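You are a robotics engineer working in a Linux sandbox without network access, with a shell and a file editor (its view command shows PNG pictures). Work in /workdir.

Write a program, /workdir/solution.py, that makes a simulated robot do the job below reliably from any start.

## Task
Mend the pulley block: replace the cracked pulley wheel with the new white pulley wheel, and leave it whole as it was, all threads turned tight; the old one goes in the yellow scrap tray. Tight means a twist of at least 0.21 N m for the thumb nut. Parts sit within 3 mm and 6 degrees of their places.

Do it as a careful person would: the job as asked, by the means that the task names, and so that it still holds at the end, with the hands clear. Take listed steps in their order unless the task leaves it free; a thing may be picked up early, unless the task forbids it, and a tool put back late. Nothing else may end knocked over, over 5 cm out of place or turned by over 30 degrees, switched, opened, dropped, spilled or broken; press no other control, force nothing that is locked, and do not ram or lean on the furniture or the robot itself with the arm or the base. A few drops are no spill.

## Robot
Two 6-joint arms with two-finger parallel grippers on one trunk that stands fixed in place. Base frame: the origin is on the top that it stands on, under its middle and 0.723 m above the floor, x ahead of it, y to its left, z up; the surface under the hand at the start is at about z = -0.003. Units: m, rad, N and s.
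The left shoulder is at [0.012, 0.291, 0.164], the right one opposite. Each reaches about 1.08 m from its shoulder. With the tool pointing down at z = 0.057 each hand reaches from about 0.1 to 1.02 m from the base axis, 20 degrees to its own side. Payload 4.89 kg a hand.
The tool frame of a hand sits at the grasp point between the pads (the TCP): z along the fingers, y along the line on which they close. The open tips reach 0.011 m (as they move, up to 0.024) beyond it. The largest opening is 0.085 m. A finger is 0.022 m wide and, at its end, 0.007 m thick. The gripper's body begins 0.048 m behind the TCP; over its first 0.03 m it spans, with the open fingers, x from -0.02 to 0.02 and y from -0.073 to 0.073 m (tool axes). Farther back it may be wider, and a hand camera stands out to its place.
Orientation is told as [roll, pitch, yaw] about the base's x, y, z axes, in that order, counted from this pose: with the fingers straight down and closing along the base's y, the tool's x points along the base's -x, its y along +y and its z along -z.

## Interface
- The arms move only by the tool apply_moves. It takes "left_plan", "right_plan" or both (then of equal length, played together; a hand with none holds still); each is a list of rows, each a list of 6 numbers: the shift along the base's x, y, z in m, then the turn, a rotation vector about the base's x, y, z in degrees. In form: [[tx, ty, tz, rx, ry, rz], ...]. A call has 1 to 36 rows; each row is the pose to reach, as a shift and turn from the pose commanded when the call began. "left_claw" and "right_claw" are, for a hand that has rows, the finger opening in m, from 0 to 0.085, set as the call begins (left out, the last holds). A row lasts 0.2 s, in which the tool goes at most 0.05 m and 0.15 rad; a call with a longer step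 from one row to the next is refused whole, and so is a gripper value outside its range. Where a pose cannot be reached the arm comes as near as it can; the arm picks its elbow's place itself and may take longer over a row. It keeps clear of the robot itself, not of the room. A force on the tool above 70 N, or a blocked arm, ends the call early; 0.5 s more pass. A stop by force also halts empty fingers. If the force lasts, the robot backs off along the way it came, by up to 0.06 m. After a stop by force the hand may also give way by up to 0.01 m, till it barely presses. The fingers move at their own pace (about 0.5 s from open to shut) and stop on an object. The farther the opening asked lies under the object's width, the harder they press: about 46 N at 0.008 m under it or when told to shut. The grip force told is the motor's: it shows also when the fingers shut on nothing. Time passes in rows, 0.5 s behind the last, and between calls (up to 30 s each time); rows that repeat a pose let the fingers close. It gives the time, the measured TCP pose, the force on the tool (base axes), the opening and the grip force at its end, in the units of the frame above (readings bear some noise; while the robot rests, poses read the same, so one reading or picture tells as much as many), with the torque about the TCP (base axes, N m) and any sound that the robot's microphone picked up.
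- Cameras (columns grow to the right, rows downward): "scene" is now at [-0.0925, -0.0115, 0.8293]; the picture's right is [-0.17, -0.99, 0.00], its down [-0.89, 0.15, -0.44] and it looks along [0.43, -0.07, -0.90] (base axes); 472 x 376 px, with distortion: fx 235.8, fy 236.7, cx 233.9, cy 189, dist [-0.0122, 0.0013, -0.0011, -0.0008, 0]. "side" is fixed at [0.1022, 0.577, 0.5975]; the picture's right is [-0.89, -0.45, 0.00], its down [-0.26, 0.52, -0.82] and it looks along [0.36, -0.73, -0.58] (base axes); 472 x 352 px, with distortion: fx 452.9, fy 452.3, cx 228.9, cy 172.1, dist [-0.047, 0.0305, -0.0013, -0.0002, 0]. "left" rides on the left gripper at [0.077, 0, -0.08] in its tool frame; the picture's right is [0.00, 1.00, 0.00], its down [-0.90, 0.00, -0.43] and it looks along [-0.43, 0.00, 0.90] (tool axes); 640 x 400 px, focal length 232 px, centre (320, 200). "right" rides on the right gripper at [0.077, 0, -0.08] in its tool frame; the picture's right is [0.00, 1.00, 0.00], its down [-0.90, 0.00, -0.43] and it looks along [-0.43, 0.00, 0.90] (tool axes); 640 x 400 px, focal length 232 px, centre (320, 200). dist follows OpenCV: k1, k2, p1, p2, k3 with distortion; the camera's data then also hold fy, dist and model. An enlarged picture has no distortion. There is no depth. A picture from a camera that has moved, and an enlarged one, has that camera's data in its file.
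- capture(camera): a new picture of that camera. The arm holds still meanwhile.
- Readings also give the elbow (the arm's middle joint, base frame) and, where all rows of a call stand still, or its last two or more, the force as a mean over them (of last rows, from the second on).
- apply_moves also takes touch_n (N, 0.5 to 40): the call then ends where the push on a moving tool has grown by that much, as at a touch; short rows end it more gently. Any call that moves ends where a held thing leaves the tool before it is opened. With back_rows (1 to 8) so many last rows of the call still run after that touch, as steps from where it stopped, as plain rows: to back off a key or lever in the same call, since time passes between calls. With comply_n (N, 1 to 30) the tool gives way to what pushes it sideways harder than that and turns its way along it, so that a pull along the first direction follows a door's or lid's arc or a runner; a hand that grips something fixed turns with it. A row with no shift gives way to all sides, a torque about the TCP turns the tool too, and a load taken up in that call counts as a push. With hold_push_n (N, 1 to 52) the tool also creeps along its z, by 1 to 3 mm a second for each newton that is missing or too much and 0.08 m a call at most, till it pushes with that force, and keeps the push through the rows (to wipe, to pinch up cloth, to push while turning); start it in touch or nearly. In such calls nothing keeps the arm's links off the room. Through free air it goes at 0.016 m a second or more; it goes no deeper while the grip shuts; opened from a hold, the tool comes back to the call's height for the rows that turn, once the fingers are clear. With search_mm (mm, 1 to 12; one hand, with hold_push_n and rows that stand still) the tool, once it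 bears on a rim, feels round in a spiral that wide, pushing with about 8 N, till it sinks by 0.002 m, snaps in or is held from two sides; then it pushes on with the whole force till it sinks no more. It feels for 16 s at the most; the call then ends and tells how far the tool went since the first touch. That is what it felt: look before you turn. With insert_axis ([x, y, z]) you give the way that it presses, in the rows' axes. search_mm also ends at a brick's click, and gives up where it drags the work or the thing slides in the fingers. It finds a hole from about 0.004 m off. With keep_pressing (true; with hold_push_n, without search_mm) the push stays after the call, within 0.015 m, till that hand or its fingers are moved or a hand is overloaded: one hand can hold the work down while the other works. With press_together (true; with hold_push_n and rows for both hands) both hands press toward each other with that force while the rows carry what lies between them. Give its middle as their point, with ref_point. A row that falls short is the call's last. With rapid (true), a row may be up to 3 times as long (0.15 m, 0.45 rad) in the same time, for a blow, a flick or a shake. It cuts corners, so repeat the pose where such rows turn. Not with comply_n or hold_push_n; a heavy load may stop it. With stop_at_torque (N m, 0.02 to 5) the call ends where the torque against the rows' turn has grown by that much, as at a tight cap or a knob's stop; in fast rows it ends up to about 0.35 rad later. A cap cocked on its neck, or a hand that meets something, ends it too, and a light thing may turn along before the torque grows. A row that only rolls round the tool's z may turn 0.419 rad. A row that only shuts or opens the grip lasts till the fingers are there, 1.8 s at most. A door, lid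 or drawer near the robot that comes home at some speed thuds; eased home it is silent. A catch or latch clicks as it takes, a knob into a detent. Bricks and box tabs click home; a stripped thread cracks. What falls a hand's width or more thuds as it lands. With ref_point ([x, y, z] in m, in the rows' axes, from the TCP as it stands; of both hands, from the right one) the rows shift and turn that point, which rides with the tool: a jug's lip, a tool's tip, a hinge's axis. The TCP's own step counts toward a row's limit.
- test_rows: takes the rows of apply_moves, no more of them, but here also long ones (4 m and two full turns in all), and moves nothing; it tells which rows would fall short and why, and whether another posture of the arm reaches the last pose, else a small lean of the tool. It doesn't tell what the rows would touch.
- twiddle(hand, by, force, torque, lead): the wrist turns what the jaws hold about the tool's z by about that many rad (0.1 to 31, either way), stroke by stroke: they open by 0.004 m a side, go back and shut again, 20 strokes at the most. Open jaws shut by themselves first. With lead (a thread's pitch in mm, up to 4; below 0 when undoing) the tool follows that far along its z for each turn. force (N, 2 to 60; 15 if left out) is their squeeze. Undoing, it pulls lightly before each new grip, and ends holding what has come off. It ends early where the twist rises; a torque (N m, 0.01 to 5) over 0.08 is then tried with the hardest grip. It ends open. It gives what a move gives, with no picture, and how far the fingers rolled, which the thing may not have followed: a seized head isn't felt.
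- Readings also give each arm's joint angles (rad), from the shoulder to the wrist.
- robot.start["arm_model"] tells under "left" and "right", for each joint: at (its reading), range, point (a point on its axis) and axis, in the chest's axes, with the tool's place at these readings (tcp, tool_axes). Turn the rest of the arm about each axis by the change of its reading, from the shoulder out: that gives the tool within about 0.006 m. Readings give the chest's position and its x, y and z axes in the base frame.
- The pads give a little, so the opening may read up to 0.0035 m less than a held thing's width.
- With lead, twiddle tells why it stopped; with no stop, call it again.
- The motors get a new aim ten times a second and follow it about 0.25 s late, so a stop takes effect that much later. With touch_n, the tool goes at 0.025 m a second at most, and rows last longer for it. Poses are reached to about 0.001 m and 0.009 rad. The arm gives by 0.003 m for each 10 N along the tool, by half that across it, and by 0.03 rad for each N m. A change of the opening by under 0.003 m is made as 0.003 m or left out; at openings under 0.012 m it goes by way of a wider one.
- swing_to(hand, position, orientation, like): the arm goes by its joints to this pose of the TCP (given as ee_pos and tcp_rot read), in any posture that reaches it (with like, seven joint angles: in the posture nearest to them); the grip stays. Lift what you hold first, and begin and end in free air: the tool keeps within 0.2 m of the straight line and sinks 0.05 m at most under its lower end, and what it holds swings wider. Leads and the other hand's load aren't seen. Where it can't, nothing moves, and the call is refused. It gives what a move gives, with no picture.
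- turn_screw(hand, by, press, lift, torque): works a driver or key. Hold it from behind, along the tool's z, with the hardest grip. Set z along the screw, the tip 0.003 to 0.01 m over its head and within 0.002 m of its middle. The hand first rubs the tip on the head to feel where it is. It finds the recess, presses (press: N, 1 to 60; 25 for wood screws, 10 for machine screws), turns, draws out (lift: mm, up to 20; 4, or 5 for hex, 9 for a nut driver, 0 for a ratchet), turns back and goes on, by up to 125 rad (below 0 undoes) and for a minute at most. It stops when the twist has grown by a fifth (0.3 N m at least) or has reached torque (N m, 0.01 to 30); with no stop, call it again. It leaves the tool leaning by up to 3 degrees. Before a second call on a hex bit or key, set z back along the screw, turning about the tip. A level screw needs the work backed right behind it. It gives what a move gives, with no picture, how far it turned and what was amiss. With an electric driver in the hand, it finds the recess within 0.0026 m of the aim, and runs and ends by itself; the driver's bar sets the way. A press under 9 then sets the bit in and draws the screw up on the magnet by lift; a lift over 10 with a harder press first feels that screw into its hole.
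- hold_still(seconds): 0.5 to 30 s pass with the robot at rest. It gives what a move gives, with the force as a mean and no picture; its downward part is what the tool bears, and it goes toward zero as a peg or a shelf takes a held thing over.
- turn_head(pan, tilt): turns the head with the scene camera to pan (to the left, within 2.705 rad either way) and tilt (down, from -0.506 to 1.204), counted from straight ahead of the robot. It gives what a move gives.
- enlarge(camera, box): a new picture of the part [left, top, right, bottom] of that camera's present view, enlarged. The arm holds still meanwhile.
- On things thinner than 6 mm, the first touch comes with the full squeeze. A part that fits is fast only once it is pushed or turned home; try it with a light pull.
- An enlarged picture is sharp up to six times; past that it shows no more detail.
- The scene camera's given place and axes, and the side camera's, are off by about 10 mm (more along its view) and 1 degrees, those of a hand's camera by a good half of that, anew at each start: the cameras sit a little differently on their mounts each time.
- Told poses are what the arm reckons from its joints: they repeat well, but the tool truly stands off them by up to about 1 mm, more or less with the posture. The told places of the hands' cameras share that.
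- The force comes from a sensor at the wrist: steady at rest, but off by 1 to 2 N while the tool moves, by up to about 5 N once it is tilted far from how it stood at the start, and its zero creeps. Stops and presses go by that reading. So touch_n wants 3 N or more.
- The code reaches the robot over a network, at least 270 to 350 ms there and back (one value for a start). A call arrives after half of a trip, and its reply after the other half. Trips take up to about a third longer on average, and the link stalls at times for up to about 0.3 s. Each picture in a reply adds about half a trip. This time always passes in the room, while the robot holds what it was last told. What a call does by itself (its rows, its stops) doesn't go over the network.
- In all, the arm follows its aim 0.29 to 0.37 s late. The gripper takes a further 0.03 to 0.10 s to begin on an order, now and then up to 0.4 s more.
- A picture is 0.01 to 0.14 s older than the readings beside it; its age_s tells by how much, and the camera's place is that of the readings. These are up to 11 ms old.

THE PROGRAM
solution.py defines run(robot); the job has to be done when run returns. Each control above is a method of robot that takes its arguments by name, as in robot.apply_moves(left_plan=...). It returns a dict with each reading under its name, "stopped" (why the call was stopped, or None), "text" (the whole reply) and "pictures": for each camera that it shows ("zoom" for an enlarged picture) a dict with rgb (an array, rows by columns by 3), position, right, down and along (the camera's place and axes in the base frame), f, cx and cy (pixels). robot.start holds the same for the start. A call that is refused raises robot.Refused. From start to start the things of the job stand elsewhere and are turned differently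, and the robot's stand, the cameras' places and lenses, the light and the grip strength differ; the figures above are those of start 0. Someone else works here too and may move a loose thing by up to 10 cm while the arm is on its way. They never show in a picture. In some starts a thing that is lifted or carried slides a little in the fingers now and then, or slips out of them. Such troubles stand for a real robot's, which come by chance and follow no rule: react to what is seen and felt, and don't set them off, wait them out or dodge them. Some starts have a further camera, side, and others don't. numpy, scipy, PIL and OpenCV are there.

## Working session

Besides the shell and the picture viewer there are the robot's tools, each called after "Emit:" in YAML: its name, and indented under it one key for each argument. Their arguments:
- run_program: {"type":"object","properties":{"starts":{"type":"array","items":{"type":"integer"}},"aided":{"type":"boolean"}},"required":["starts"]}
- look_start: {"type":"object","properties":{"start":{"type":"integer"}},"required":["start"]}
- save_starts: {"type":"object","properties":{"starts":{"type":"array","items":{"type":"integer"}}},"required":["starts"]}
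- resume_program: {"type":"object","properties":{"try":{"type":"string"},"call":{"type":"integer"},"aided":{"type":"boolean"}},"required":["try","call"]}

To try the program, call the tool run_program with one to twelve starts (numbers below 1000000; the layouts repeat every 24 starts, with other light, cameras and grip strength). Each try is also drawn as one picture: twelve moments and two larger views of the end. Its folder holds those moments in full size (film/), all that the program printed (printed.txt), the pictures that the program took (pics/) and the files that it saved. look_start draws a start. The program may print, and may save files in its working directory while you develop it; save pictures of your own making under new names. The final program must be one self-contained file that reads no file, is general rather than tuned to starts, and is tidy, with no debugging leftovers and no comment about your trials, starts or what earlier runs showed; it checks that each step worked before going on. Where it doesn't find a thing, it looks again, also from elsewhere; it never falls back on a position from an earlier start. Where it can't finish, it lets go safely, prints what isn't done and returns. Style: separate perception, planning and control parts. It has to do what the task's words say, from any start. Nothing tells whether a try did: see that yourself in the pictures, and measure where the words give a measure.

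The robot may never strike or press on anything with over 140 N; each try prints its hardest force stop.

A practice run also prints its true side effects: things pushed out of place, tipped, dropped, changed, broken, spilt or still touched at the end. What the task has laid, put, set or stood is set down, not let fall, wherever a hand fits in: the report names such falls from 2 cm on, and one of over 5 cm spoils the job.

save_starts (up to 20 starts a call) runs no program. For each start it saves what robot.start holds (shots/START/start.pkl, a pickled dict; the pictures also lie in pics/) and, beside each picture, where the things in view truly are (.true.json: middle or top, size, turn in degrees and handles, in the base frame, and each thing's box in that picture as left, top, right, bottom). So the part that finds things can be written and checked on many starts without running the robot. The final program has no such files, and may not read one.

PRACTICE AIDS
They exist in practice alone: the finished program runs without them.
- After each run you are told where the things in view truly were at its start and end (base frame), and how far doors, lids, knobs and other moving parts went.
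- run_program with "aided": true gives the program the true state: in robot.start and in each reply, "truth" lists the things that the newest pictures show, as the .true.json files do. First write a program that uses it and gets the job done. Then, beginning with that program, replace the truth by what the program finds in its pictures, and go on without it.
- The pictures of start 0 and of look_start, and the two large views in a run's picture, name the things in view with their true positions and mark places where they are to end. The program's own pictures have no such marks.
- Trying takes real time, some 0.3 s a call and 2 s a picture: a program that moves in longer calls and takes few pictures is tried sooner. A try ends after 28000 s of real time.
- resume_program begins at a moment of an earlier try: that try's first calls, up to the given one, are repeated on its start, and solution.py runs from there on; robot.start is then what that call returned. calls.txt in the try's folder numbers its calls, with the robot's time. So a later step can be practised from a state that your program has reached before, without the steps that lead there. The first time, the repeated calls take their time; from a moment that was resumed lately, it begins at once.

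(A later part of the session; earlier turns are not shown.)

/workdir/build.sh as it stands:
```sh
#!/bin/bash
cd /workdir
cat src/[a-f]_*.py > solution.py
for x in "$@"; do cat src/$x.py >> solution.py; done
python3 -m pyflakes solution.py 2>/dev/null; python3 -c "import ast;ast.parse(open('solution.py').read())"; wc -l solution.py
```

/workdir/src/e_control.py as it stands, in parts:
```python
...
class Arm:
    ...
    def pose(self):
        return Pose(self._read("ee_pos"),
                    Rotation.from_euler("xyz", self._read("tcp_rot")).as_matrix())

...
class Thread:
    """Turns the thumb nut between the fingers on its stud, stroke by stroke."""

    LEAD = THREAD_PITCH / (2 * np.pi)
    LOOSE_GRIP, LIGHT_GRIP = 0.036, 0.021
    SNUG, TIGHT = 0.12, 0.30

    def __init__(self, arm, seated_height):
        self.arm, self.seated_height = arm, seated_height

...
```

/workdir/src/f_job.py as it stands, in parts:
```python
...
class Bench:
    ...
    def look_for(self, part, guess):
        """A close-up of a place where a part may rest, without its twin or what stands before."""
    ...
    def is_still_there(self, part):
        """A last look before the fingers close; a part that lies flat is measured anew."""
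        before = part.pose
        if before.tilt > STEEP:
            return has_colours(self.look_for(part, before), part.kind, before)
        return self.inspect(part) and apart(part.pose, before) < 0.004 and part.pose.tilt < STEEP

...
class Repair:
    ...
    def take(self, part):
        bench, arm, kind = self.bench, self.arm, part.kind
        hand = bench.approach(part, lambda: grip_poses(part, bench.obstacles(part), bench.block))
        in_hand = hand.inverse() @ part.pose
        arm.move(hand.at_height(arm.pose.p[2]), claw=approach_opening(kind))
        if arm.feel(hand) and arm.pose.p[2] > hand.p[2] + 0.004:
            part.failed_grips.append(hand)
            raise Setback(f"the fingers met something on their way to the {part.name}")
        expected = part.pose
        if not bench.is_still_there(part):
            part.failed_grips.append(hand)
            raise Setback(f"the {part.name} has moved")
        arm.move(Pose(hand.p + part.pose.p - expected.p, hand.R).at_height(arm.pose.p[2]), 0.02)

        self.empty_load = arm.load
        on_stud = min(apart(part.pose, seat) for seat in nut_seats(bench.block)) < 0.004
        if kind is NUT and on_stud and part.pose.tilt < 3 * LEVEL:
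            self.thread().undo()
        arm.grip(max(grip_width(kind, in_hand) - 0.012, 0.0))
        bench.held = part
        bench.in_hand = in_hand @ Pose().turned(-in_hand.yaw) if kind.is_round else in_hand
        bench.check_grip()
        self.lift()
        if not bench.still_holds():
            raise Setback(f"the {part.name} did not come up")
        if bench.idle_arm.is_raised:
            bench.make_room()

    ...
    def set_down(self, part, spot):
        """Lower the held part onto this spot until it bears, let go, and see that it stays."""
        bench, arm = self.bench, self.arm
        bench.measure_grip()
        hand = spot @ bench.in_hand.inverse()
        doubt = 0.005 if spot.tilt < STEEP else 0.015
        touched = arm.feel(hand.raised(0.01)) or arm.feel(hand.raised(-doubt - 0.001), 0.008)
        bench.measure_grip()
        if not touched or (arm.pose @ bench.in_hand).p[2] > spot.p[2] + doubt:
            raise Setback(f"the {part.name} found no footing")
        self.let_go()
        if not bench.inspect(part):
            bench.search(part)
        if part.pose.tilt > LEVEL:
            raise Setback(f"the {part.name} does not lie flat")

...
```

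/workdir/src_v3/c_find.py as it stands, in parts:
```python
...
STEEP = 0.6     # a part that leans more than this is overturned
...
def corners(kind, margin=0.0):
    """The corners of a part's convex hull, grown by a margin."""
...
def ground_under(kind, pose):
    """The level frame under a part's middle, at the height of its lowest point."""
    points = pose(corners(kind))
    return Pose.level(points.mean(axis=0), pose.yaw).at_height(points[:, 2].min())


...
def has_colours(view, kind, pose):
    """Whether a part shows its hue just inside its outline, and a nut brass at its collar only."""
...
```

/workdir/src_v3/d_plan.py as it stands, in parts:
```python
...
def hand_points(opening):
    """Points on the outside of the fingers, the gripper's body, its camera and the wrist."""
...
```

```bash
cd /workdir && L=runs/019_start32/log.txt; a=$(grep -n "has moved" $L | head -1 | cut -d: -f1); b=$(grep -n "no footing" $L | sed -n 2p | cut -d: -f1); sed -n "$((a-12)),${b}p" $L | grep -v "0.0 0.0 0.0 \[0.0\|None s0.00\|back_off" | cut -c1-175 | sed 's/thumb nut//; s/best_fit red 0.028//'
```

```text
[97 1319s] STEP search right 
[99 1324s]   mv  14 -94.7 56.0 130.2 [0.0, -0.4, 90.0] {'left_claw': 0.085} -> 312.0 -55.4 257.3 [0.002, -0.002, 0.065] F [-0.4, 0.4, 0.2] Mz -0.02 w 0.0851 0.1 
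[102 1324s]  n3 f2 (303.6 -89.3 12.3 y-86.2 t0.0) s0.41 v0.77 err -0.4 -0.3 -3.2  tilt 42
[102 1324s]  n93 f2 (300.1 -84.0 17.8 y29.0 t41.3) s1.00 v0.79 err -1.1 0.1 0.2  tilt 42
[104 1330s]   mv  11 -9.1 -33.5 -130.0 [-0.0, 0.2, -64.7] {'left_claw': 0.085} -> 303.4 -88.7 126.9 [0.0, 0.005, -1.063] F [-1.2, 0.3, 0.2] Mz 0.0 w 0.0851 0.0 
[105 1330s]  n2 f2 (300.1 -83.5 17.8 y28.7 t41.3) s1.00 v0.66 err -1.2 0.6 0.2  tilt 42
[106 1332s]   mv  3 -0.6 0.3 0.0 [-0.3, -0.1, -0.4] {'left_claw': 0.04} -> 302.3 -88.5 127.1 [-0.002, -0.004, -1.072] F [-0.9, 0.0, 0.0] Mz 0.03 w 0.0403 0.0 
[107 1336s]   mv  19 0.5 0.1 -85.0 [0.3, 0.0, 0.1] {'touch_n': 4.0} -> 303.0 -87.9 42.1 [-0.002, -0.004, -1.072] F [-1.0, 0.4, 0.0] Mz 0.02 w 0.0403 0.1 
[108 1336s] SETBACK in take the right  has moved
[111 1342s]   mv  8 0.0 0.0 85.1 [0.0, 0.0, 0.0] {} -> 302.8 -88.1 127.2 [0.002, 0.002, -1.072] F [-1.0, 0.7, -0.4] Mz -0.01 w 0.0525 0.0 
[112 1344s] STEP take right 
[114 1346s]   mv  3 0.0 -0.3 0.2 [-0.2, 0.0, 0.1] {'left_claw': 0.085} -> 302.8 -88.1 127.1 [0.002, 0.002, -1.072] F [-1.0, 0.5, -0.4] Mz -0.01 w 0.0851 0.1 
[115 1346s]  n2 f2 (300.1 -83.5 17.8 y28.7 t41.3) s1.00 v0.66 err -1.2 0.6 0.2  tilt 42
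[116 1348s]   mv  3 -0.0 -0.3 0.0 [-0.2, 0.0, 0.1] {'left_claw': 0.04} -> 303.2 -88.8 127.2 [-0.002, -0.007, -1.068] F [-0.7, 0.6, -0.1] Mz -0.01 w 0.0399 0.1 
[117 1352s]   mv  19 -0.4 0.4 -85.1 [0.4, 0.1, -0.1] {'touch_n': 4.0} -> 302.7 -88.1 42.6 [0.002, 0.001, -1.07] F [-1.1, 0.6, 0.0] Mz -0.02 w 0.0403 0.2 
[118 1352s] SETBACK in take the right  has moved
[121 1358s]   mv  8 0.0 0.0 84.6 [0.0, 0.0, 0.0] {} -> 302.6 -88.2 127.5 [0.002, 0.0, -1.07] F [-0.6, 0.5, -0.2] Mz 0.0 w 0.0525 0.0 
[122 1360s] STEP take right 
[124 1362s]   mv  3 0.2 -0.1 -0.1 [-0.1, 0.1, 0.0] {'left_claw': 0.085} -> 302.6 -88.3 127.4 [0.002, 0.0, -1.07] F [-0.6, 0.6, -0.2] Mz -0.02 w 0.0851 0.1 
[125 1362s]  n2 f2 (300.2 -83.8 17.8 y28.8 t41.3) s1.00 v0.67 err -1.1 1.3 0.2  tilt 42
[126 1364s]   mv  3 0.3 -0.4 0.0 [-0.1, 0.1, 0.1] {'left_claw': 0.04} -> 303.4 -89.3 127.3 [-0.007, 0.005, -1.07] F [-0.5, 0.6, -0.2] Mz -0.01 w 0.0399 0.2 
[127 1369s]   mv  19 -0.5 0.6 -85.2 [-0.1, -0.5, 0.1] {'touch_n': 4.0} -> 302.8 -88.4 41.9 [0.0, 0.002, -1.07] F [-0.9, 0.3, -0.3] Mz 0.03 w 0.0399 0.1 
[128 1369s] SETBACK in take the right  has moved
[131 1374s]   mv  8 0.0 0.0 85.3 [0.0, 0.0, 0.0] {} -> 302.5 -88.2 127.2 [0.007, -0.002, -1.061] F [-0.8, 0.2, -0.3] Mz -0.02 w 0.0522 0.2 
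[132 1376s] STEP take right 
[134 1378s]   mv  3 0.4 -0.5 0.2 [-0.1, 0.4, -0.4] {'left_claw': 0.085} -> 303.4 -89.0 127.3 [-0.005, -0.005, -1.072] F [-0.9, 0.2, -0.4] Mz -0.01 w 0.0851 0.0 
[135 1378s]  n2 f2 (300.0 -84.1 17.8 y28.7 t41.3) s1.00 v0.68 err -1.3 0.9 0.2  tilt 42
[136 1380s]   mv  3 -0.7 -0.1 0.0 [0.4, -0.1, 0.1] {'left_claw': 0.04} -> 302.1 -89.2 127.1 [-0.004, 0.002, -1.072] F [-0.8, 0.5, -0.3] Mz -0.01 w 0.0399 0.0 
[137 1385s]   mv  19 0.6 0.1 -85.0 [0.0, -0.3, 0.1] {'touch_n': 4.0} -> 302.8 -88.8 42.4 [0.003, -0.001, -1.074] F [-1.3, 0.7, 0.3] Mz -0.01 w 0.0399 0.0 
[138 1385s] SETBACK in take the right  has moved
[141 1391s]   mv  8 0.0 0.0 84.9 [0.0, 0.0, 0.0] {} -> 302.5 -88.9 126.8 [0.005, -0.002, -1.065] F [-0.8, 0.5, -0.6] Mz -0.01 w 0.0522 0.0 
[142 1392s] STEP take right 
[144 1398s]   mv  25 0.1 -0.2 0.6 [-0.5, -0.1, 179.7] {'left_claw': 0.085} -> 303.2 -88.5 127.7 [0.003, 0.003, 2.068] F [-1.0, 0.8, -0.2] Mz 0.0 w 0.0847 0.1 
[145 1398s]  n2 f2 (300.5 -85.0 17.8 y28.0 t41.3) s0.99 v1.00 err -0.8 0.0 0.2  tilt 42
[146 1400s]   mv  3 -3.3 4.7 0.0 [0.2, -0.1, -0.5] {'left_claw': 0.04} -> 300.1 -84.6 127.5 [-0.007, 0.001, 2.058] F [-0.1, -0.1, -0.4] Mz 0.01 w 0.0399 0.1 
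[147 1405s]   mv  19 -0.2 0.8 -85.4 [-0.1, 0.4, 0.0] {'touch_n': 4.0} -> 299.4 -83.3 43.0 [0.002, -0.004, 2.058] F [-0.8, 0.7, -0.1] Mz 0.0 w 0.0399 0.0 
[149 1407s]   mv  3 0.5 -0.5 0.0 [-0.1, -0.2, 0.0] {} -> 300.4 -84.1 42.7 [0.005, 0.005, 2.058] F [-1.7, 0.5, 0.1] Mz 0.02 w 0.0399 0.0 
[151 1413s]   mv  18 0.0 0.0 62.7 [0.0, 0.0, 0.0] {} -> 299.8 -83.9 105.2 [0.005, 0.005, 2.058] F [-0.6, 1.0, -0.8] Mz -0.01 w 0.0259 32.7 
[152 1415s]   mv  4 0.0 0.0 22.1 [0.0, 0.0, 0.0] {} -> 299.6 -83.7 127.1 [0.005, 0.005, 2.058] F [-1.6, 1.1, -0.3] Mz 0.0 w 0.0259 32.3 
[152 1415s] STEP park right 
[153 1415s]  n6 f3 (299.5 -83.5 101.5 y115.3 t40.9) s0.98 v0.69 err -1.1 0.5 -0.1  tilt 42
[153 1415s] find_held (0.2 -0.3 -25.6 y-2.5 t41.3)
[155 1422s]   mv  28 104.8 -41.8 0.2 [-17.2, 70.2, -189.2] {} -> 404.6 -126.2 127.5 [0.038, 0.719, -1.485] F [-3.6, 0.3, -1.0] Mz -0.31 w 0.0259 32.9 
[156 1422s] is_bare True
[157 1422s]  n6 f3 (403.9 -109.7 108.0 y-88.4 t0.1) s0.97 v0.69 err -1.1 0.3 0.5  tilt 2
[157 1422s] find_held (0.3 -0.4 -25.6 y-2.5 t41.3)
[158 1428s]   mv  20 -0.0 0.8 -90.7 [0.0, 0.0, -0.3] {'touch_n': 4.0} -> 404.7 -125.0 36.8 [0.036, 0.721, -1.494] F [-3.7, 0.1, -0.6] Mz -0.31 w 0.0259 32.3 
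[159 1430s]   mv  12 -0.1 -0.4 -16.0 [-0.1, -0.1, 0.1] {'touch_n': 4.0} -> 404.9 -125.1 33.0 [0.036, 0.721, -1.494] F [-3.6, 0.2, 0.3] Mz -0.3 w 0.0259 32.4 ["stopped in row 5
[160 1430s]  n6 f3 (404.2 -108.5 14.3 y-88.8 t0.1) s1.00 v0.69 err -0.8 -0.5 0.8  tilt 2
[160 1430s] find_held (-0.1 -0.4 -25.1 y-2.5 t41.3)
[160 1430s] SETBACK in park the right  found no footing
[162 1434s]   mv  5 0.0 0.0 10.0 [0.0, 0.0, 0.0] {} -> 404.9 -124.7 43.1 [0.036, 0.721, -1.494] F [-2.9, 0.1, -1.1] Mz -0.25 w 0.0259 32.2 
[163 1437s]   mv  8 0.0 0.0 84.2 [0.0, 0.0, 0.0] {} -> 404.8 -125.0 127.5 [0.036, 0.721, -1.494] F [-3.1, 0.2, -1.6] Mz -0.27 w 0.0259 32.6 
[163 1437s] STEP park right 
[164 1437s]  n6 f3 (404.2 -108.7 107.8 y-88.9 t0.1) s0.97 v0.69 err -0.8 0.3 0.3  tilt 2
[164 1437s] find_held (0.3 -0.5 -25.6 y-2.5 t41.3)
[166 1440s]   mv  3 -0.2 -0.4 -0.2 [-0.1, -0.1, 0.1] {} -> 404.9 -125.1 127.4 [0.036, 0.721, -1.494] F [-3.0, 0.1, -1.4] Mz -0.27 w 0.0259 33.4 
[167 1440s] is_bare True
[168 1440s]  n6 f3 (404.2 -108.7 107.8 y-88.9 t0.1) s0.98 v0.69 err -0.8 0.3 0.3  tilt 2
[168 1440s] find_held (0.3 -0.4 -25.6 y-2.5 t41.3)
[169 1446s]   mv  20 -0.3 -0.3 -90.6 [-0.1, -0.1, 0.1] {'touch_n': 4.0} -> 404.6 -125.7 36.2 [0.037, 0.712, -1.485] F [-3.8, 0.0, -0.4] Mz -0.32 w 0.0259 32.5 
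[170 1447s]   mv  11 -0.0 0.3 -15.4 [0.4, -0.0, -0.3] {'touch_n': 4.0} -> 404.7 -125.5 33.4 [0.037, 0.712, -1.485] F [-3.3, 0.0, -0.5] Mz -0.29 w 0.0259 32.2 ["stopped in row 
[171 1447s]  n6 f3 (403.8 -109.5 14.2 y-88.3 t0.4) s1.00 v0.69 err -1.1 -0.4 0.7  tilt 2
[171 1447s] find_held (-0.1 -0.4 -25.1 y-2.5 t41.3)
[171 1447s] SETBACK in park the right  found no footing
```

```bash
cd /workdir && python3 - <<'E'
p='src/f_job.py'; s=open(p).read()
def rep(old,new):
    global s
    assert s.count(old)==1,old
    s=s.replace(old,new)
rep('''        """A last look before the fingers close; a part that lies flat is measured anew."""
        before = part.pose
        if before.tilt > STEEP:
            return has_colours(self.look_for(part, before), part.kind, before)
''','''        """Measure a part that lies flat once more.  Tells whether it has kept its place."""
        before = part.pose
''')
rep('''        if not bench.is_still_there(part):
''','''        if expected.tilt < STEEP and not bench.is_still_there(part):
''')
rep('''        """Lower the held part onto this spot until it bears, let go, and see that it stays."""
''','''        """Lower the held part onto a spot until it or a fingertip bears, let go, and look."""
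''')
rep('''        if not touched or (arm.pose @ bench.in_hand).p[2] > spot.p[2] + doubt:
''','''        carried = np.vstack([bench.in_hand(corners(part.kind)), hand_points(arm.opening)])
        gap = arm.pose(carried)[:, 2].min() - ground_under(part.kind, spot).p[2]
        if not touched or gap > doubt:
''')
open(p,'w').write(s)
E
./build.sh z_dev z_resume
```

```text
1787 solution.py
```

Emit:
resume_program:
  try: "018_start32"
  call: 639
  aided: true

```text
start 32: the program ran to its end; ended at 1717 s after 304 calls; force stops 0; side effects: none; picture: runs/020_start32/film.png
truly, at the start (base frame, m): pulley wheel middle [0.374, -0.201, 0.018], turned 86.0 degrees; pulley wheel middle [0.284, -0.058, 0.043], turned -86.0 degrees; pulley cover middle [0.284, -0.058, 0.059], turned -86.0 degrees; distance sleeve middle [0.279, 0.004, 0.033], turned -86.0 degrees; thumb nut middle [0.279, 0.004, 0.073], turned -86.0 degrees; thumb nut middle [0.288, -0.12, 0.073], turned -86.0 degrees; cracked pulley wheel middle [0.284, -0.058, 0.023], turned -86.0 degrees; yellow scrap tray top [0.404, 0.086, 0.012], turned -86.0 degrees; pulley block leaflet middle [0.622, -0.034, 0.131], turned -86.0 degrees; orange sock middle [0.543, -0.367, 0.017], its own corners (two of the hem, then the upper outer ends) [[0.463, -0.413, 0.008], [0.559, -0.391, 0.025], [0.54, -0.378, 0.004], [0.548, -0.322, 0.004]], the middle of its top edge [0.545, -0.314, 0.029], 38% lying open; sock tray middle [0.526, -0.367, 0.011], turned -86.0 degrees; scrap tray middle [0.404, 0.086, 0.02], turned -86.0 degrees; pulley block board middle [0.353, -0.053, 0.006], turned -86.0 degrees; orange sock middle [0.306, -0.411, 0.027], its own corners (two of the hem, then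 the upper outer ends) [[0.278, -0.463, 0.008], [0.336, -0.371, 0.007], [0.299, -0.353, 0.004], [0.354, -0.374, 0.013]], the middle of its top edge [0.335, -0.443, 0.03], 28% lying open; pulley plate middle [0.284, -0.058, 0.043], turned -86.0 degrees; linen tray middle [0.309, -0.407, 0.011], turned -86.0 degrees
truly, at the end (base frame, m): pulley wheel middle [0.283, -0.057, 0.023], turned 85.0 degrees; pulley wheel middle [0.283, -0.057, 0.043], turned -37.0 degrees; pulley cover middle [0.283, -0.057, 0.059], turned -86.0 degrees; distance sleeve middle [0.279, 0.005, 0.033], turned -76.0 degrees; distance sleeve middle [0.287, -0.118, 0.033], turned -86.0 degrees; thumb nut middle [0.279, 0.005, 0.073], turned 95.0 degrees; thumb nut middle [0.287, -0.119, 0.073], turned 10.0 degrees; cracked pulley wheel middle [0.403, 0.086, 0.022], turned -84.0 degrees; yellow scrap tray top [0.404, 0.087, 0.012], turned -86.0 degrees; pulley plate middle [0.283, -0.057, 0.043], turned -87.0 degrees; pulley block board middle [0.353, -0.052, 0.006], turned -86.0 degrees; scrap tray middle [0.404, 0.087, 0.02], turned -86.0 degrees; orange sock middle [0.543, -0.367, 0.017], its own corners (two of the hem, then the upper outer ends) [[0.463, -0.413, 0.008], [0.559, -0.391, 0.025], [0.54, -0.378, 0.004], [0.548, -0.322, 0.004]], the middle of its top edge [0.545, -0.314, 0.029], 38% lying open; orange sock middle [0.306, -0.411, 0.027], its own corners (two of the hem, then the upper outer ends) [[0.278, -0.463, 0.008], [0.336, -0.371, 0.007], [0.299, -0.353, 0.004], [0.354, -0.374, 0.013]], the middle of its top edge [0.335, -0.443, 0.03], 28% lying open; sock tray middle [0.526, -0.367, 0.011], turned -86.0 degrees; pulley block leaflet middle [0.622, -0.034, 0.131], turned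 -86.0 degrees
The left thumb nut is tightened to 0.40 N m.
Trying again: the right thumb nut sits askew in the fingers.
The right thumb nut is tightened to 0.31 N m.
The pulley block is mended.
sim 1716.5 real 864
```

```bash
cd /workdir && rm -rf src_v3 && cp -r src src_v3 && ./build.sh && awk 'length>100' solution.py | wc -l; grep -n -i "dev only\|truth\|pickle\|open(\|start [0-9]\|trial" solution.py; python3 -c "import solution; print('ok')"; md5sum solution.py
```

```text
1703 solution.py
0
ok
cb7f338b00f915d9c339115d6ba241c4  solution.py
```

Emit:
run_program:
  starts: [100,101,102,103,104,105,106,107,108,109,110,111]

```text
start 100: the program ran to its end; ended at 865 s after 439 calls; force stops 0; side effects: none; picture: runs/021_start100/film.png
truly, at the start (base frame, m): pulley wheel middle [0.233, -0.046, 0.017], turned 53.0 degrees; pulley wheel middle [0.319, -0.026, 0.042], turned -88.0 degrees; pulley cover middle [0.319, -0.026, 0.058], turned -88.0 degrees; distance sleeve middle [0.316, 0.036, 0.032], turned -88.0 degrees; thumb nut middle [0.316, 0.036, 0.072], turned -88.0 degrees; thumb nut middle [0.321, -0.087, 0.072], turned -88.0 degrees; cracked pulley wheel middle [0.319, -0.026, 0.022], turned -88.0 degrees; yellow scrap tray top [0.443, 0.114, 0.011], turned -88.0 degrees; orange sock middle [0.568, -0.342, 0.016], its own corners (two of the hem, then the upper outer ends) [[0.486, -0.386, 0.007], [0.583, -0.367, 0.024], [0.565, -0.353, 0.003], [0.575, -0.298, 0.003]], the middle of its top edge [0.572, -0.29, 0.028], 38% lying open; sock tray middle [0.551, -0.342, 0.01], turned -88.0 degrees; pulley block leaflet middle [0.658, -0.012, 0.13], turned -88.0 degrees; scrap tray middle [0.443, 0.114, 0.019], turned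 -88.0 degrees; orange sock middle [0.33, -0.379, 0.026], its own corners (two of the hem, then the upper outer ends) [[0.3, -0.43, 0.007], [0.362, -0.34, 0.006], [0.324, -0.321, 0.003], [0.379, -0.343, 0.012]], the middle of its top edge [0.357, -0.411, 0.029], 28% lying open; napkin middle [0.577, 0.323, 0.014], its own corners [[0.612, 0.295, 0.003], [0.517, 0.278, -0.002], [0.512, 0.364, 0.041], [0.619, 0.321, -0.002]], 25% lying open; linen tray middle [0.333, -0.375, 0.01], turned -88.0 degrees; face cloth middle [0.434, 0.324, 0.022], its own corners [[0.458, 0.273, 0.026], [0.401, 0.319, 0.0], [0.424, 0.261, 0.004], [0.54, 0.339, 0.0]], 24% lying open
truly, at the end (base frame, m): pulley wheel middle [0.319, -0.026, 0.022], turned 113.0 degrees; pulley wheel middle [0.319, -0.026, 0.042], turned -43.0 degrees; pulley cover middle [0.318, -0.027, 0.058], turned -88.0 degrees; distance sleeve middle [0.317, 0.036, 0.032], turned -88.0 degrees; distance sleeve middle [0.321, -0.088, 0.032], turned -89.0 degrees; thumb nut middle [0.317, 0.036, 0.072], turned -30.0 degrees; thumb nut middle [0.321, -0.088, 0.072], turned 5.0 degrees; cracked pulley wheel middle [0.443, 0.114, 0.021], turned -88.0 degrees; yellow scrap tray top [0.443, 0.114, 0.011], turned -88.0 degrees; pulley plate middle [0.319, -0.026, 0.042], turned -88.0 degrees; orange sock middle [0.33, -0.379, 0.026], its own corners (two of the hem, then the upper outer ends) [[0.3, -0.43, 0.007], [0.362, -0.34, 0.006], [0.324, -0.321, 0.003], [0.379, -0.343, 0.012]], the middle of its top edge [0.357, -0.411, 0.029], 28% lying open; orange sock middle [0.568, -0.342, 0.016], its own corners (two of the hem, then the upper outer ends) [[0.486, -0.386, 0.007], [0.583, -0.367, 0.024], [0.565, -0.353, 0.003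], [0.575, -0.298, 0.003]], the middle of its top edge [0.572, -0.29, 0.028], 38% lying open; sock tray middle [0.551, -0.342, 0.01], turned -88.0 degrees; pulley block board middle [0.389, -0.023, 0.005], turned -88.0 degrees; linen tray middle [0.333, -0.375, 0.01], turned -88.0 degrees; scrap tray middle [0.443, 0.114, 0.019], turned -88.0 degrees
The left thumb nut is tightened to 0.32 N m.
The right thumb nut is tightened to 0.33 N m.
The pulley block is mended.

start 101: the program ran to its end; ended at 971 s after 494 calls; force stops 0; side effects: none; picture: runs/021_start101/film.png
truly, at the start (base frame, m): pulley wheel middle [0.178, -0.303, 0.015], turned -131.0 degrees; pulley wheel middle [0.253, -0.12, 0.04], turned -90.0 degrees; pulley cover middle [0.253, -0.12, 0.057], turned -90.0 degrees; distance sleeve middle [0.253, -0.058, 0.031], turned -90.0 degrees; distance sleeve middle [0.253, -0.182, 0.031], turned -90.0 degrees; thumb nut middle [0.253, -0.058, 0.07], turned -90.0 degrees; thumb nut middle [0.253, -0.182, 0.07], turned -90.0 degrees; cracked pulley wheel middle [0.253, -0.12, 0.02], turned -90.0 degrees; yellow scrap tray top [0.382, 0.016, 0.009], turned -90.0 degrees; pulley block leaflet middle [0.593, -0.118, 0.129], turned -90.0 degrees; scrap tray middle [0.382, 0.016, 0.018], turned -90.0 degrees; pulley block board middle [0.323, -0.12, 0.004], turned -90.0 degrees; orange sock middle [0.491, -0.445, 0.015], its own corners (two of the hem, then the upper outer ends) [[0.408, -0.486, 0.006], [0.506, -0.47, 0.022], [0.488, -0.456, 0.002], [0.5, -0.401, 0.001]], the middle of its top edge [0.497, -0.393, 0.026], 38% lying open; sock tray middle [0.475, -0.444, 0.009], turned -90.0 degrees; orange sock middle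 [0.252, -0.473, 0.025], its own corners (two of the hem, then the upper outer ends) [[0.221, -0.524, 0.006], [0.285, -0.436, 0.004], [0.249, -0.416, 0.002], [0.302, -0.44, 0.01]], the middle of its top edge [0.279, -0.507, 0.028], 28% lying open; pulley plate middle [0.253, -0.12, 0.041], turned -90.0 degrees
truly, at the end (base frame, m): pulley wheel middle [0.253, -0.121, 0.02], turned -132.0 degrees; pulley wheel middle [0.253, -0.121, 0.04], turned -45.0 degrees; pulley cover middle [0.252, -0.121, 0.057], turned -90.0 degrees; distance sleeve middle [0.253, -0.059, 0.031], turned -90.0 degrees; distance sleeve middle [0.252, -0.182, 0.031], turned -90.0 degrees; thumb nut middle [0.253, -0.058, 0.07], turned 5.0 degrees; thumb nut middle [0.253, -0.182, 0.07], turned 7.0 degrees; cracked pulley wheel middle [0.383, 0.014, 0.019], turned -89.0 degrees; yellow scrap tray top [0.382, 0.015, 0.009], turned -90.0 degrees; orange sock middle [0.491, -0.445, 0.015], its own corners (two of the hem, then the upper outer ends) [[0.408, -0.486, 0.006], [0.506, -0.47, 0.022], [0.488, -0.456, 0.002], [0.5, -0.401, 0.001]], the middle of its top edge [0.497, -0.393, 0.026], 38% lying open; sock tray middle [0.475, -0.444, 0.009], turned -90.0 degrees; pulley plate middle [0.253, -0.12, 0.041], turned -90.0 degrees; pulley block board middle [0.323, -0.12, 0.004], turned -90.0 degrees; scrap tray middle [0.382, 0.015, 0.018], turned -90.0 degrees; orange sock middle [0.252, -0.473, 0.025], its own corners (two of the hem, then the upper outer ends) [[0.221, -0.524, 0.006], [0.285, -0.436, 0.004], [0.249, -0.416, 0.002], [0.302, -0.44, 0.01]], the middle of its top edge [0.279, -0.507, 0.028], 28% lying open; linen tray middle [0.255, -0.47, 0.009], turned -90.0 degrees
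The left thumb nut is tightened to 0.37 N m.
The right thumb nut is tightened to 0.36 N m.
The pulley block is mended.

start 102: the program ran to its end; ended at 876 s after 446 calls; force stops 0; side effects: none; picture: runs/021_start102/film.png
truly, at the start (base frame, m): pulley wheel middle [0.237, -0.057, 0.017], turned -161.0 degrees; pulley wheel middle [0.312, 0.033, 0.042], turned -88.0 degrees; pulley cover middle [0.312, 0.033, 0.059], turned -88.0 degrees; distance sleeve middle [0.31, 0.095, 0.033], turned -88.0 degrees; distance sleeve middle [0.315, -0.029, 0.033], turned -88.0 degrees; thumb nut middle [0.31, 0.095, 0.073], turned -88.0 degrees; thumb nut middle [0.315, -0.029, 0.073], turned -88.0 degrees; cracked pulley wheel middle [0.312, 0.033, 0.022], turned -88.0 degrees; yellow scrap tray top [0.436, 0.173, 0.011], turned -88.0 degrees; orange sock middle [0.562, -0.283, 0.017], its own corners (two of the hem, then the upper outer ends) [[0.48, -0.327, 0.008], [0.577, -0.308, 0.024], [0.559, -0.294, 0.004], [0.569, -0.239, 0.004]], the middle of its top edge [0.565, -0.231, 0.028], 38% lying open; sock tray middle [0.545, -0.283, 0.011], turned -88.0 degrees; pulley block leaflet middle [0.652, 0.047, 0.131], turned -88.0 degrees; scrap tray middle [0.436, 0.173, 0.02], turned -88.0 degrees; orange sock middle [0.324, -0.32, 0.027], its own corners (two of the hem, then the upper outer ends) [[0.294, -0.371, 0.008], [0.355, -0.282, 0.006], [0.318, -0.262, 0.004], [0.373, -0.284, 0.013]], the middle of its top edge [0.351, -0.353, 0.03], 28% lying open; napkin middle [0.57, 0.382, 0.015], its own corners [[0.605, 0.354, 0.004], [0.51, 0.337, -0.001], [0.504, 0.423, 0.042], [0.612, 0.38, -0.001]], 25% lying open; face cloth middle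 [0.427, 0.383, 0.022], its own corners [[0.451, 0.332, 0.027], [0.393, 0.378, 0.001], [0.417, 0.32, 0.004], [0.532, 0.398, 0.001]], 24% lying open
truly, at the end (base frame, m): pulley wheel middle [0.312, 0.031, 0.022], turned -102.0 degrees; pulley wheel middle [0.312, 0.031, 0.042], turned -43.0 degrees; pulley cover middle [0.311, 0.03, 0.059], turned -88.0 degrees; distance sleeve middle [0.309, 0.093, 0.033], turned -88.0 degrees; distance sleeve middle [0.314, -0.031, 0.033], turned -88.0 degrees; thumb nut middle [0.31, 0.093, 0.073], turned -39.0 degrees; thumb nut middle [0.314, -0.031, 0.073], turned -6.0 degrees; cracked pulley wheel middle [0.436, 0.172, 0.021], turned -87.0 degrees; yellow scrap tray top [0.436, 0.172, 0.011], turned -87.0 degrees; pulley plate middle [0.312, 0.031, 0.043], turned -88.0 degrees; pulley block board middle [0.382, 0.034, 0.006], turned -87.0 degrees; orange sock middle [0.324, -0.32, 0.027], its own corners (two of the hem, then the upper outer ends) [[0.294, -0.371, 0.008], [0.355, -0.282, 0.006], [0.318, -0.262, 0.004], [0.373, -0.284, 0.013]], the middle of its top edge [0.351, -0.353, 0.03], 28% lying open; orange sock middle [0.562, -0.283, 0.017], its own corners (two of the hem, then the upper outer ends) [[0.48, -0.327, 0.008], [0.577, -0.308, 0.024], [0.559, -0.294, 0.004], [0.569, -0.239, 0.004]], the middle of its top edge [0.565, -0.231, 0.028], 38% lying open; sock tray middle [0.545, -0.283, 0.011], turned -88.0 degrees; linen tray middle [0.326, -0.317, 0.011], turned -88.0 degrees; scrap tray middle [0.436, 0.172, 0.02], turned -87.0 degrees
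The left thumb nut is tightened to 0.31 N m.
The right thumb nut is tightened to 0.34 N m.
The pulley block is mended.

start 103: the program ran to its end; ended at 869 s after 442 calls; force stops 0; side effects: none; picture: runs/021_start103/film.png
truly, at the start (base frame, m): pulley wheel middle [0.2, -0.085, 0.014], turned 9.0 degrees; pulley wheel middle [0.28, -0.094, 0.039], turned -92.0 degrees; pulley cover middle [0.28, -0.094, 0.056], turned -92.0 degrees; distance sleeve middle [0.282, -0.032, 0.03], turned -92.0 degrees; distance sleeve middle [0.278, -0.156, 0.03], turned -92.0 degrees; thumb nut middle [0.282, -0.032, 0.069], turned -92.0 degrees; thumb nut middle [0.278, -0.156, 0.069], turned -92.0 degrees; cracked pulley wheel middle [0.28, -0.094, 0.019], turned -92.0 degrees; yellow scrap tray top [0.414, 0.037, 0.008], turned -92.0 degrees; pulley block leaflet middle [0.619, -0.105, 0.127], turned -92.0 degrees; orange sock middle [0.505, -0.428, 0.013], its own corners (two of the hem, then the upper outer ends) [[0.42, -0.465, 0.004], [0.518, -0.454, 0.021], [0.501, -0.439, 0.0], [0.515, -0.384, 0.0]], the middle of its top edge [0.512, -0.376, 0.025], 38% lying open; scrap tray middle [0.414, 0.037, 0.016], turned -92.0 degrees; sock tray middle [0.489, -0.426, 0.007], turned -92.0 degrees; napkin middle [0.563, 0.235, 0.011], its own corners [[0.596, 0.204, 0.0], [0.5, 0.194, -0.005], [0.501, 0.28, 0.038], [0.605, 0.23, -0.005]], 25% lying open; pulley block board middle [0.35, -0.096, 0.002], turned -92.0 degrees; orange sock middle [0.265, -0.447, 0.023], its own corners (two of the hem, then the upper outer ends) [[0.231, -0.496, 0.004], [0.299, -0.411, 0.003], [0.264, -0.389, 0.0], [0.317, -0.415, 0.009]], the middle of its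 top edge [0.29, -0.482, 0.026], 28% lying open
truly, at the end (base frame, m): pulley wheel middle [0.279, -0.093, 0.019], turned 83.0 degrees; pulley wheel middle [0.279, -0.093, 0.039], turned -48.0 degrees; pulley cover middle [0.279, -0.093, 0.056], turned -93.0 degrees; distance sleeve middle [0.282, -0.031, 0.03], turned -93.0 degrees; distance sleeve middle [0.277, -0.155, 0.03], turned -93.0 degrees; thumb nut middle [0.282, -0.031, 0.069], turned -7.0 degrees; thumb nut middle [0.277, -0.155, 0.069], turned 1.0 degrees; cracked pulley wheel middle [0.413, 0.036, 0.018], turned -92.0 degrees; yellow scrap tray top [0.414, 0.037, 0.008], turned -92.0 degrees; orange sock middle [0.505, -0.428, 0.013], its own corners (two of the hem, then the upper outer ends) [[0.42, -0.465, 0.004], [0.518, -0.454, 0.021], [0.501, -0.439, 0.0], [0.515, -0.384, 0.0]], the middle of its top edge [0.512, -0.376, 0.025], 38% lying open; sock tray middle [0.489, -0.426, 0.007], turned -92.0 degrees; pulley plate middle [0.28, -0.093, 0.039], turned -92.0 degrees; pulley block board middle [0.35, -0.096, 0.002], turned -92.0 degrees; orange sock middle [0.265, -0.447, 0.023], its own corners (two of the hem, then the upper outer ends) [[0.231, -0.496, 0.004], [0.299, -0.411, 0.003], [0.264, -0.389, 0.0], [0.317, -0.415, 0.009]], the middle of its top edge [0.29, -0.482, 0.026], 28% lying open; scrap tray middle [0.414, 0.037, 0.016], turned -92.0 degrees; linen tray middle [0.268, -0.444, 0.007], turned -92.0 degrees
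The left thumb nut is tightened to 0.32 N m.
The right thumb nut is tightened to 0.31 N m.
The pulley block is mended.

start 104: the program ran to its end; ended at 1530 s after 916 calls; force stops 0; side effects: none; picture: runs/021_start104/film.png
truly, at the start (base frame, m): pulley wheel middle [0.374, -0.201, 0.01], turned 86.0 degrees; pulley wheel middle [0.284, -0.058, 0.035], turned -86.0 degrees; pulley cover middle [0.284, -0.058, 0.052], turned -86.0 degrees; distance sleeve middle [0.279, 0.004, 0.026], turned -86.0 degrees; distance sleeve middle [0.288, -0.12, 0.026], turned -86.0 degrees; thumb nut middle [0.279, 0.004, 0.066], turned -86.0 degrees; thumb nut middle [0.288, -0.12, 0.066], turned -86.0 degrees; cracked pulley wheel middle [0.284, -0.058, 0.015], turned -86.0 degrees; yellow scrap tray top [0.404, 0.086, 0.004], turned -86.0 degrees; pulley block leaflet middle [0.622, -0.034, 0.124], turned -86.0 degrees; orange sock middle [0.543, -0.367, 0.01], its own corners (two of the hem, then the upper outer ends) [[0.463, -0.413, 0.001], [0.559, -0.391, 0.017], [0.54, -0.378, -0.003], [0.548, -0.322, -0.003]], the middle of its top edge [0.545, -0.314, 0.021], 38% lying open; sock tray middle [0.526, -0.367, 0.004], turned -86.0 degrees; scrap tray middle [0.404, 0.086, 0.013], turned -86.0 degrees; napkin middle [0.531, 0.298, 0.008], its own corners [[0.567, 0.272, -0.003], [0.472, 0.252, -0.008], [0.464, 0.337, 0.035], [0.573, 0.298, -0.008]], 25% lying open; face cloth middle [0.388, 0.295, 0.015], its own corners [[0.413, 0.245, 0.02], [0.354, 0.289, -0.006], [0.38, 0.231, -0.003], [0.493, 0.313, -0.006]], 24% lying open; pulley block board middle [0.353, -0.053, -0.001], turned -86.0 degrees
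truly, at the end (base frame, m): pulley wheel middle [0.29, -0.034, 0.015], turned 85.0 degrees; pulley wheel middle [0.29, -0.034, 0.035], turned -85.0 degrees; pulley cover middle [0.29, -0.034, 0.052], turned 94.0 degrees; distance sleeve middle [0.286, 0.028, 0.026], turned -86.0 degrees; distance sleeve middle [0.294, -0.096, 0.026], turned -86.0 degrees; thumb nut middle [0.285, 0.028, 0.066], turned 9.0 degrees; thumb nut middle [0.401, -0.051, 0.009], turned 161.0 degrees; cracked pulley wheel middle [0.41, 0.107, 0.014], turned -86.0 degrees; yellow scrap tray top [0.409, 0.108, 0.004], turned -86.0 degrees; pulley block board middle [0.359, -0.03, -0.001], turned -86.0 degrees; pulley plate middle [0.29, -0.034, 0.036], turned -86.0 degrees; pulley block leaflet middle [0.626, -0.033, 0.124], turned -86.0 degrees; scrap tray middle [0.409, 0.108, 0.013], turned -86.0 degrees; orange sock middle [0.543, -0.367, 0.01], its own corners (two of the hem, then the upper outer ends) [[0.463, -0.413, 0.001], [0.559, -0.391, 0.017], [0.54, -0.378, -0.003], [0.548, -0.322, -0.003]], the middle of its top edge [0.545, -0.314, 0.021], 38% lying open; sock tray middle [0.526, -0.367, 0.004], turned -86.0 degrees; orange sock middle [0.306, -0.411, 0.02], its own corners (two of the hem, then the upper outer ends) [[0.278, -0.463, 0.001], [0.336, -0.371, -0.001], [0.299, -0.353, -0.003], [0.354, -0.374, 0.005]], the middle of its top edge [0.335, -0.443, 0.023], 28% lying open
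The left thumb nut is tightened to 0.36 N m.
Trying again: a thumb nut did not get tight.
Trying again: the pulley block is not in its stops.
Trying again: the pulley block is not in its stops.
Trying again: the pulley block is not in its stops.
Trying again: the pulley block is not in its stops.
Trying again: the pulley block is not in its stops.
Trying again: the pulley block is not in its stops.
Trying again: the pulley block is not in its stops.
Trying again: the pulley block is not in its stops.
Trying again: the pulley block is not in its stops.
Trying again: the pulley block is not in its stops.
Trying again: the pulley block is not in its stops.
Trying again: the pulley block is not in its stops.
Trying again: the pulley block is not in its stops.
Trying again: the pulley block is not in its stops.
Stopped, because the pulley block is not in its stops. Not done: fit the cover and tighten its thumb nuts, check the scrap tray.

start 105: the program ran to its end; ended at 845 s after 444 calls; force stops 0; side effects: none; picture: runs/021_start105/film.png
truly, at the start (base frame, m): pulley wheel middle [0.358, -0.103, 0.012], turned -60.0 degrees; pulley wheel middle [0.283, 0.072, 0.037], turned -94.0 degrees; pulley cover middle [0.283, 0.072, 0.054], turned -94.0 degrees; distance sleeve middle [0.288, 0.134, 0.028], turned -94.0 degrees; thumb nut middle [0.288, 0.134, 0.068], turned -94.0 degrees; thumb nut middle [0.279, 0.01, 0.068], turned -94.0 degrees; cracked pulley wheel middle [0.283, 0.072, 0.017], turned -94.0 degrees; yellow scrap tray top [0.423, 0.197, 0.006], turned -94.0 degrees; napkin middle [0.579, 0.389, 0.01], its own corners [[0.611, 0.358, -0.002], [0.515, 0.351, -0.006], [0.519, 0.437, 0.037], [0.621, 0.383, -0.006]],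 25% lying open; scrap tray middle [0.423, 0.197, 0.015], turned -94.0 degrees; pulley block leaflet middle [0.622, 0.047, 0.126], turned -94.0 degrees; face cloth middle [0.437, 0.407, 0.017], its own corners [[0.455, 0.353, 0.022], [0.403, 0.406, -0.004], [0.42, 0.345, -0.001], [0.543, 0.409, -0.004]], 24% lying open; orange sock middle [0.495, -0.271, 0.012], its own corners (two of the hem, then the upper outer ends) [[0.409, -0.305, 0.003], [0.508, -0.297, 0.019], [0.491, -0.281, -0.001], [0.507, -0.227, -0.002]], the middle of its top edge [0.505, -0.219, 0.023], 38% lying open; sock tray middle [0.479, -0.268, 0.006], turned -94.0 degrees; pulley block board middle [0.353, 0.067, 0.001], turned -94.0 degrees; tea towel middle [0.28, 0.409, 0.012], its own corners [[0.305, 0.453, 0.026], [0.245, 0.435, -0.006], [0.171, 0.351, 0.01], [0.34, 0.321, -0.006]], 22% lying open
truly, at the end (base frame, m): pulley wheel middle [0.283, 0.073, 0.017], turned -60.0 degrees; pulley wheel middle [0.283, 0.073, 0.037], turned -94.0 degrees; pulley cover middle [0.283, 0.073, 0.054], turned -95.0 degrees; distance sleeve middle [0.288, 0.135, 0.028], turned -95.0 degrees; thumb nut middle [0.288, 0.135, 0.068], turned -47.0 degrees; thumb nut middle [0.278, 0.011, 0.068], turned -38.0 degrees; cracked pulley wheel middle [0.422, 0.198, 0.016], turned -94.0 degrees; yellow scrap tray top [0.423, 0.198, 0.006], turned -94.0 degrees; pulley plate middle [0.283, 0.073, 0.038], turned -95.0 degrees; pulley block board middle [0.353, 0.068, 0.001], turned -94.0 degrees; orange sock middle [0.495, -0.271, 0.012], its own corners (two of the hem, then the upper outer ends) [[0.409, -0.305, 0.003], [0.508, -0.297, 0.019], [0.491, -0.281, -0.001], [0.507, -0.227, -0.002]], the middle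 of its top edge [0.505, -0.219, 0.023], 38% lying open; sock tray middle [0.479, -0.268, 0.006], turned -94.0 degrees; scrap tray middle [0.423, 0.198, 0.015], turned -94.0 degrees; pulley block leaflet middle [0.622, 0.047, 0.126], turned -94.0 degrees; orange sock middle [0.255, -0.28, 0.022], its own corners (two of the hem, then the upper outer ends) [[0.219, -0.328, 0.003], [0.29, -0.246, 0.001], [0.256, -0.222, -0.001], [0.308, -0.25, 0.007]], the middle of its top edge [0.278, -0.316, 0.025], 28% lying open; linen tray middle [0.258, -0.277, 0.006], turned -94.0 degrees
The left thumb nut is tightened to 0.40 N m.
The right thumb nut is tightened to 0.36 N m.
The pulley block is mended.

start 106: the program ran to its end; ended at 1025 s after 517 calls; force stops 0; side effects: none; picture: runs/021_start106/film.png
truly, at the start (base frame, m): pulley wheel middle [0.27, -0.211, 0.015], turned -66.0 degrees; pulley wheel middle [0.313, -0.06, 0.04], turned -90.0 degrees; pulley cover middle [0.313, -0.06, 0.057], turned -90.0 degrees; distance sleeve middle [0.313, 0.002, 0.031], turned -90.0 degrees; distance sleeve middle [0.313, -0.122, 0.031], turned -90.0 degrees; thumb nut middle [0.313, 0.002, 0.071], turned -90.0 degrees; thumb nut middle [0.313, -0.122, 0.071], turned -90.0 degrees; cracked pulley wheel middle [0.313, -0.06, 0.02], turned -90.0 degrees; yellow scrap tray top [0.443, 0.075, 0.009], turned -90.0 degrees; pulley block leaflet middle [0.653, -0.059, 0.129], turned -90.0 degrees; orange sock middle [0.55, -0.386, 0.015], its own corners (two of the hem, then the upper outer ends) [[0.467, -0.426, 0.006], [0.565, -0.411, 0.022], [0.547, -0.397, 0.002], [0.559, -0.342, 0.001]], the middle of its top edge [0.556, -0.334, 0.026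], 38% lying open; sock tray middle [0.534, -0.385, 0.009], turned -90.0 degrees; scrap tray middle [0.443, 0.075, 0.018], turned -90.0 degrees; napkin middle [0.584, 0.278, 0.013], its own corners [[0.618, 0.25, 0.001], [0.523, 0.236, -0.003], [0.52, 0.322, 0.04], [0.626, 0.275, -0.003]], 25% lying open; face cloth middle [0.441, 0.285, 0.02], its own corners [[0.463, 0.233, 0.025], [0.408, 0.281, -0.001], [0.429, 0.222, 0.002], [0.547, 0.296, -0.001]], 24% lying open; pulley block board middle [0.383, -0.06, 0.004], turned -90.0 degrees
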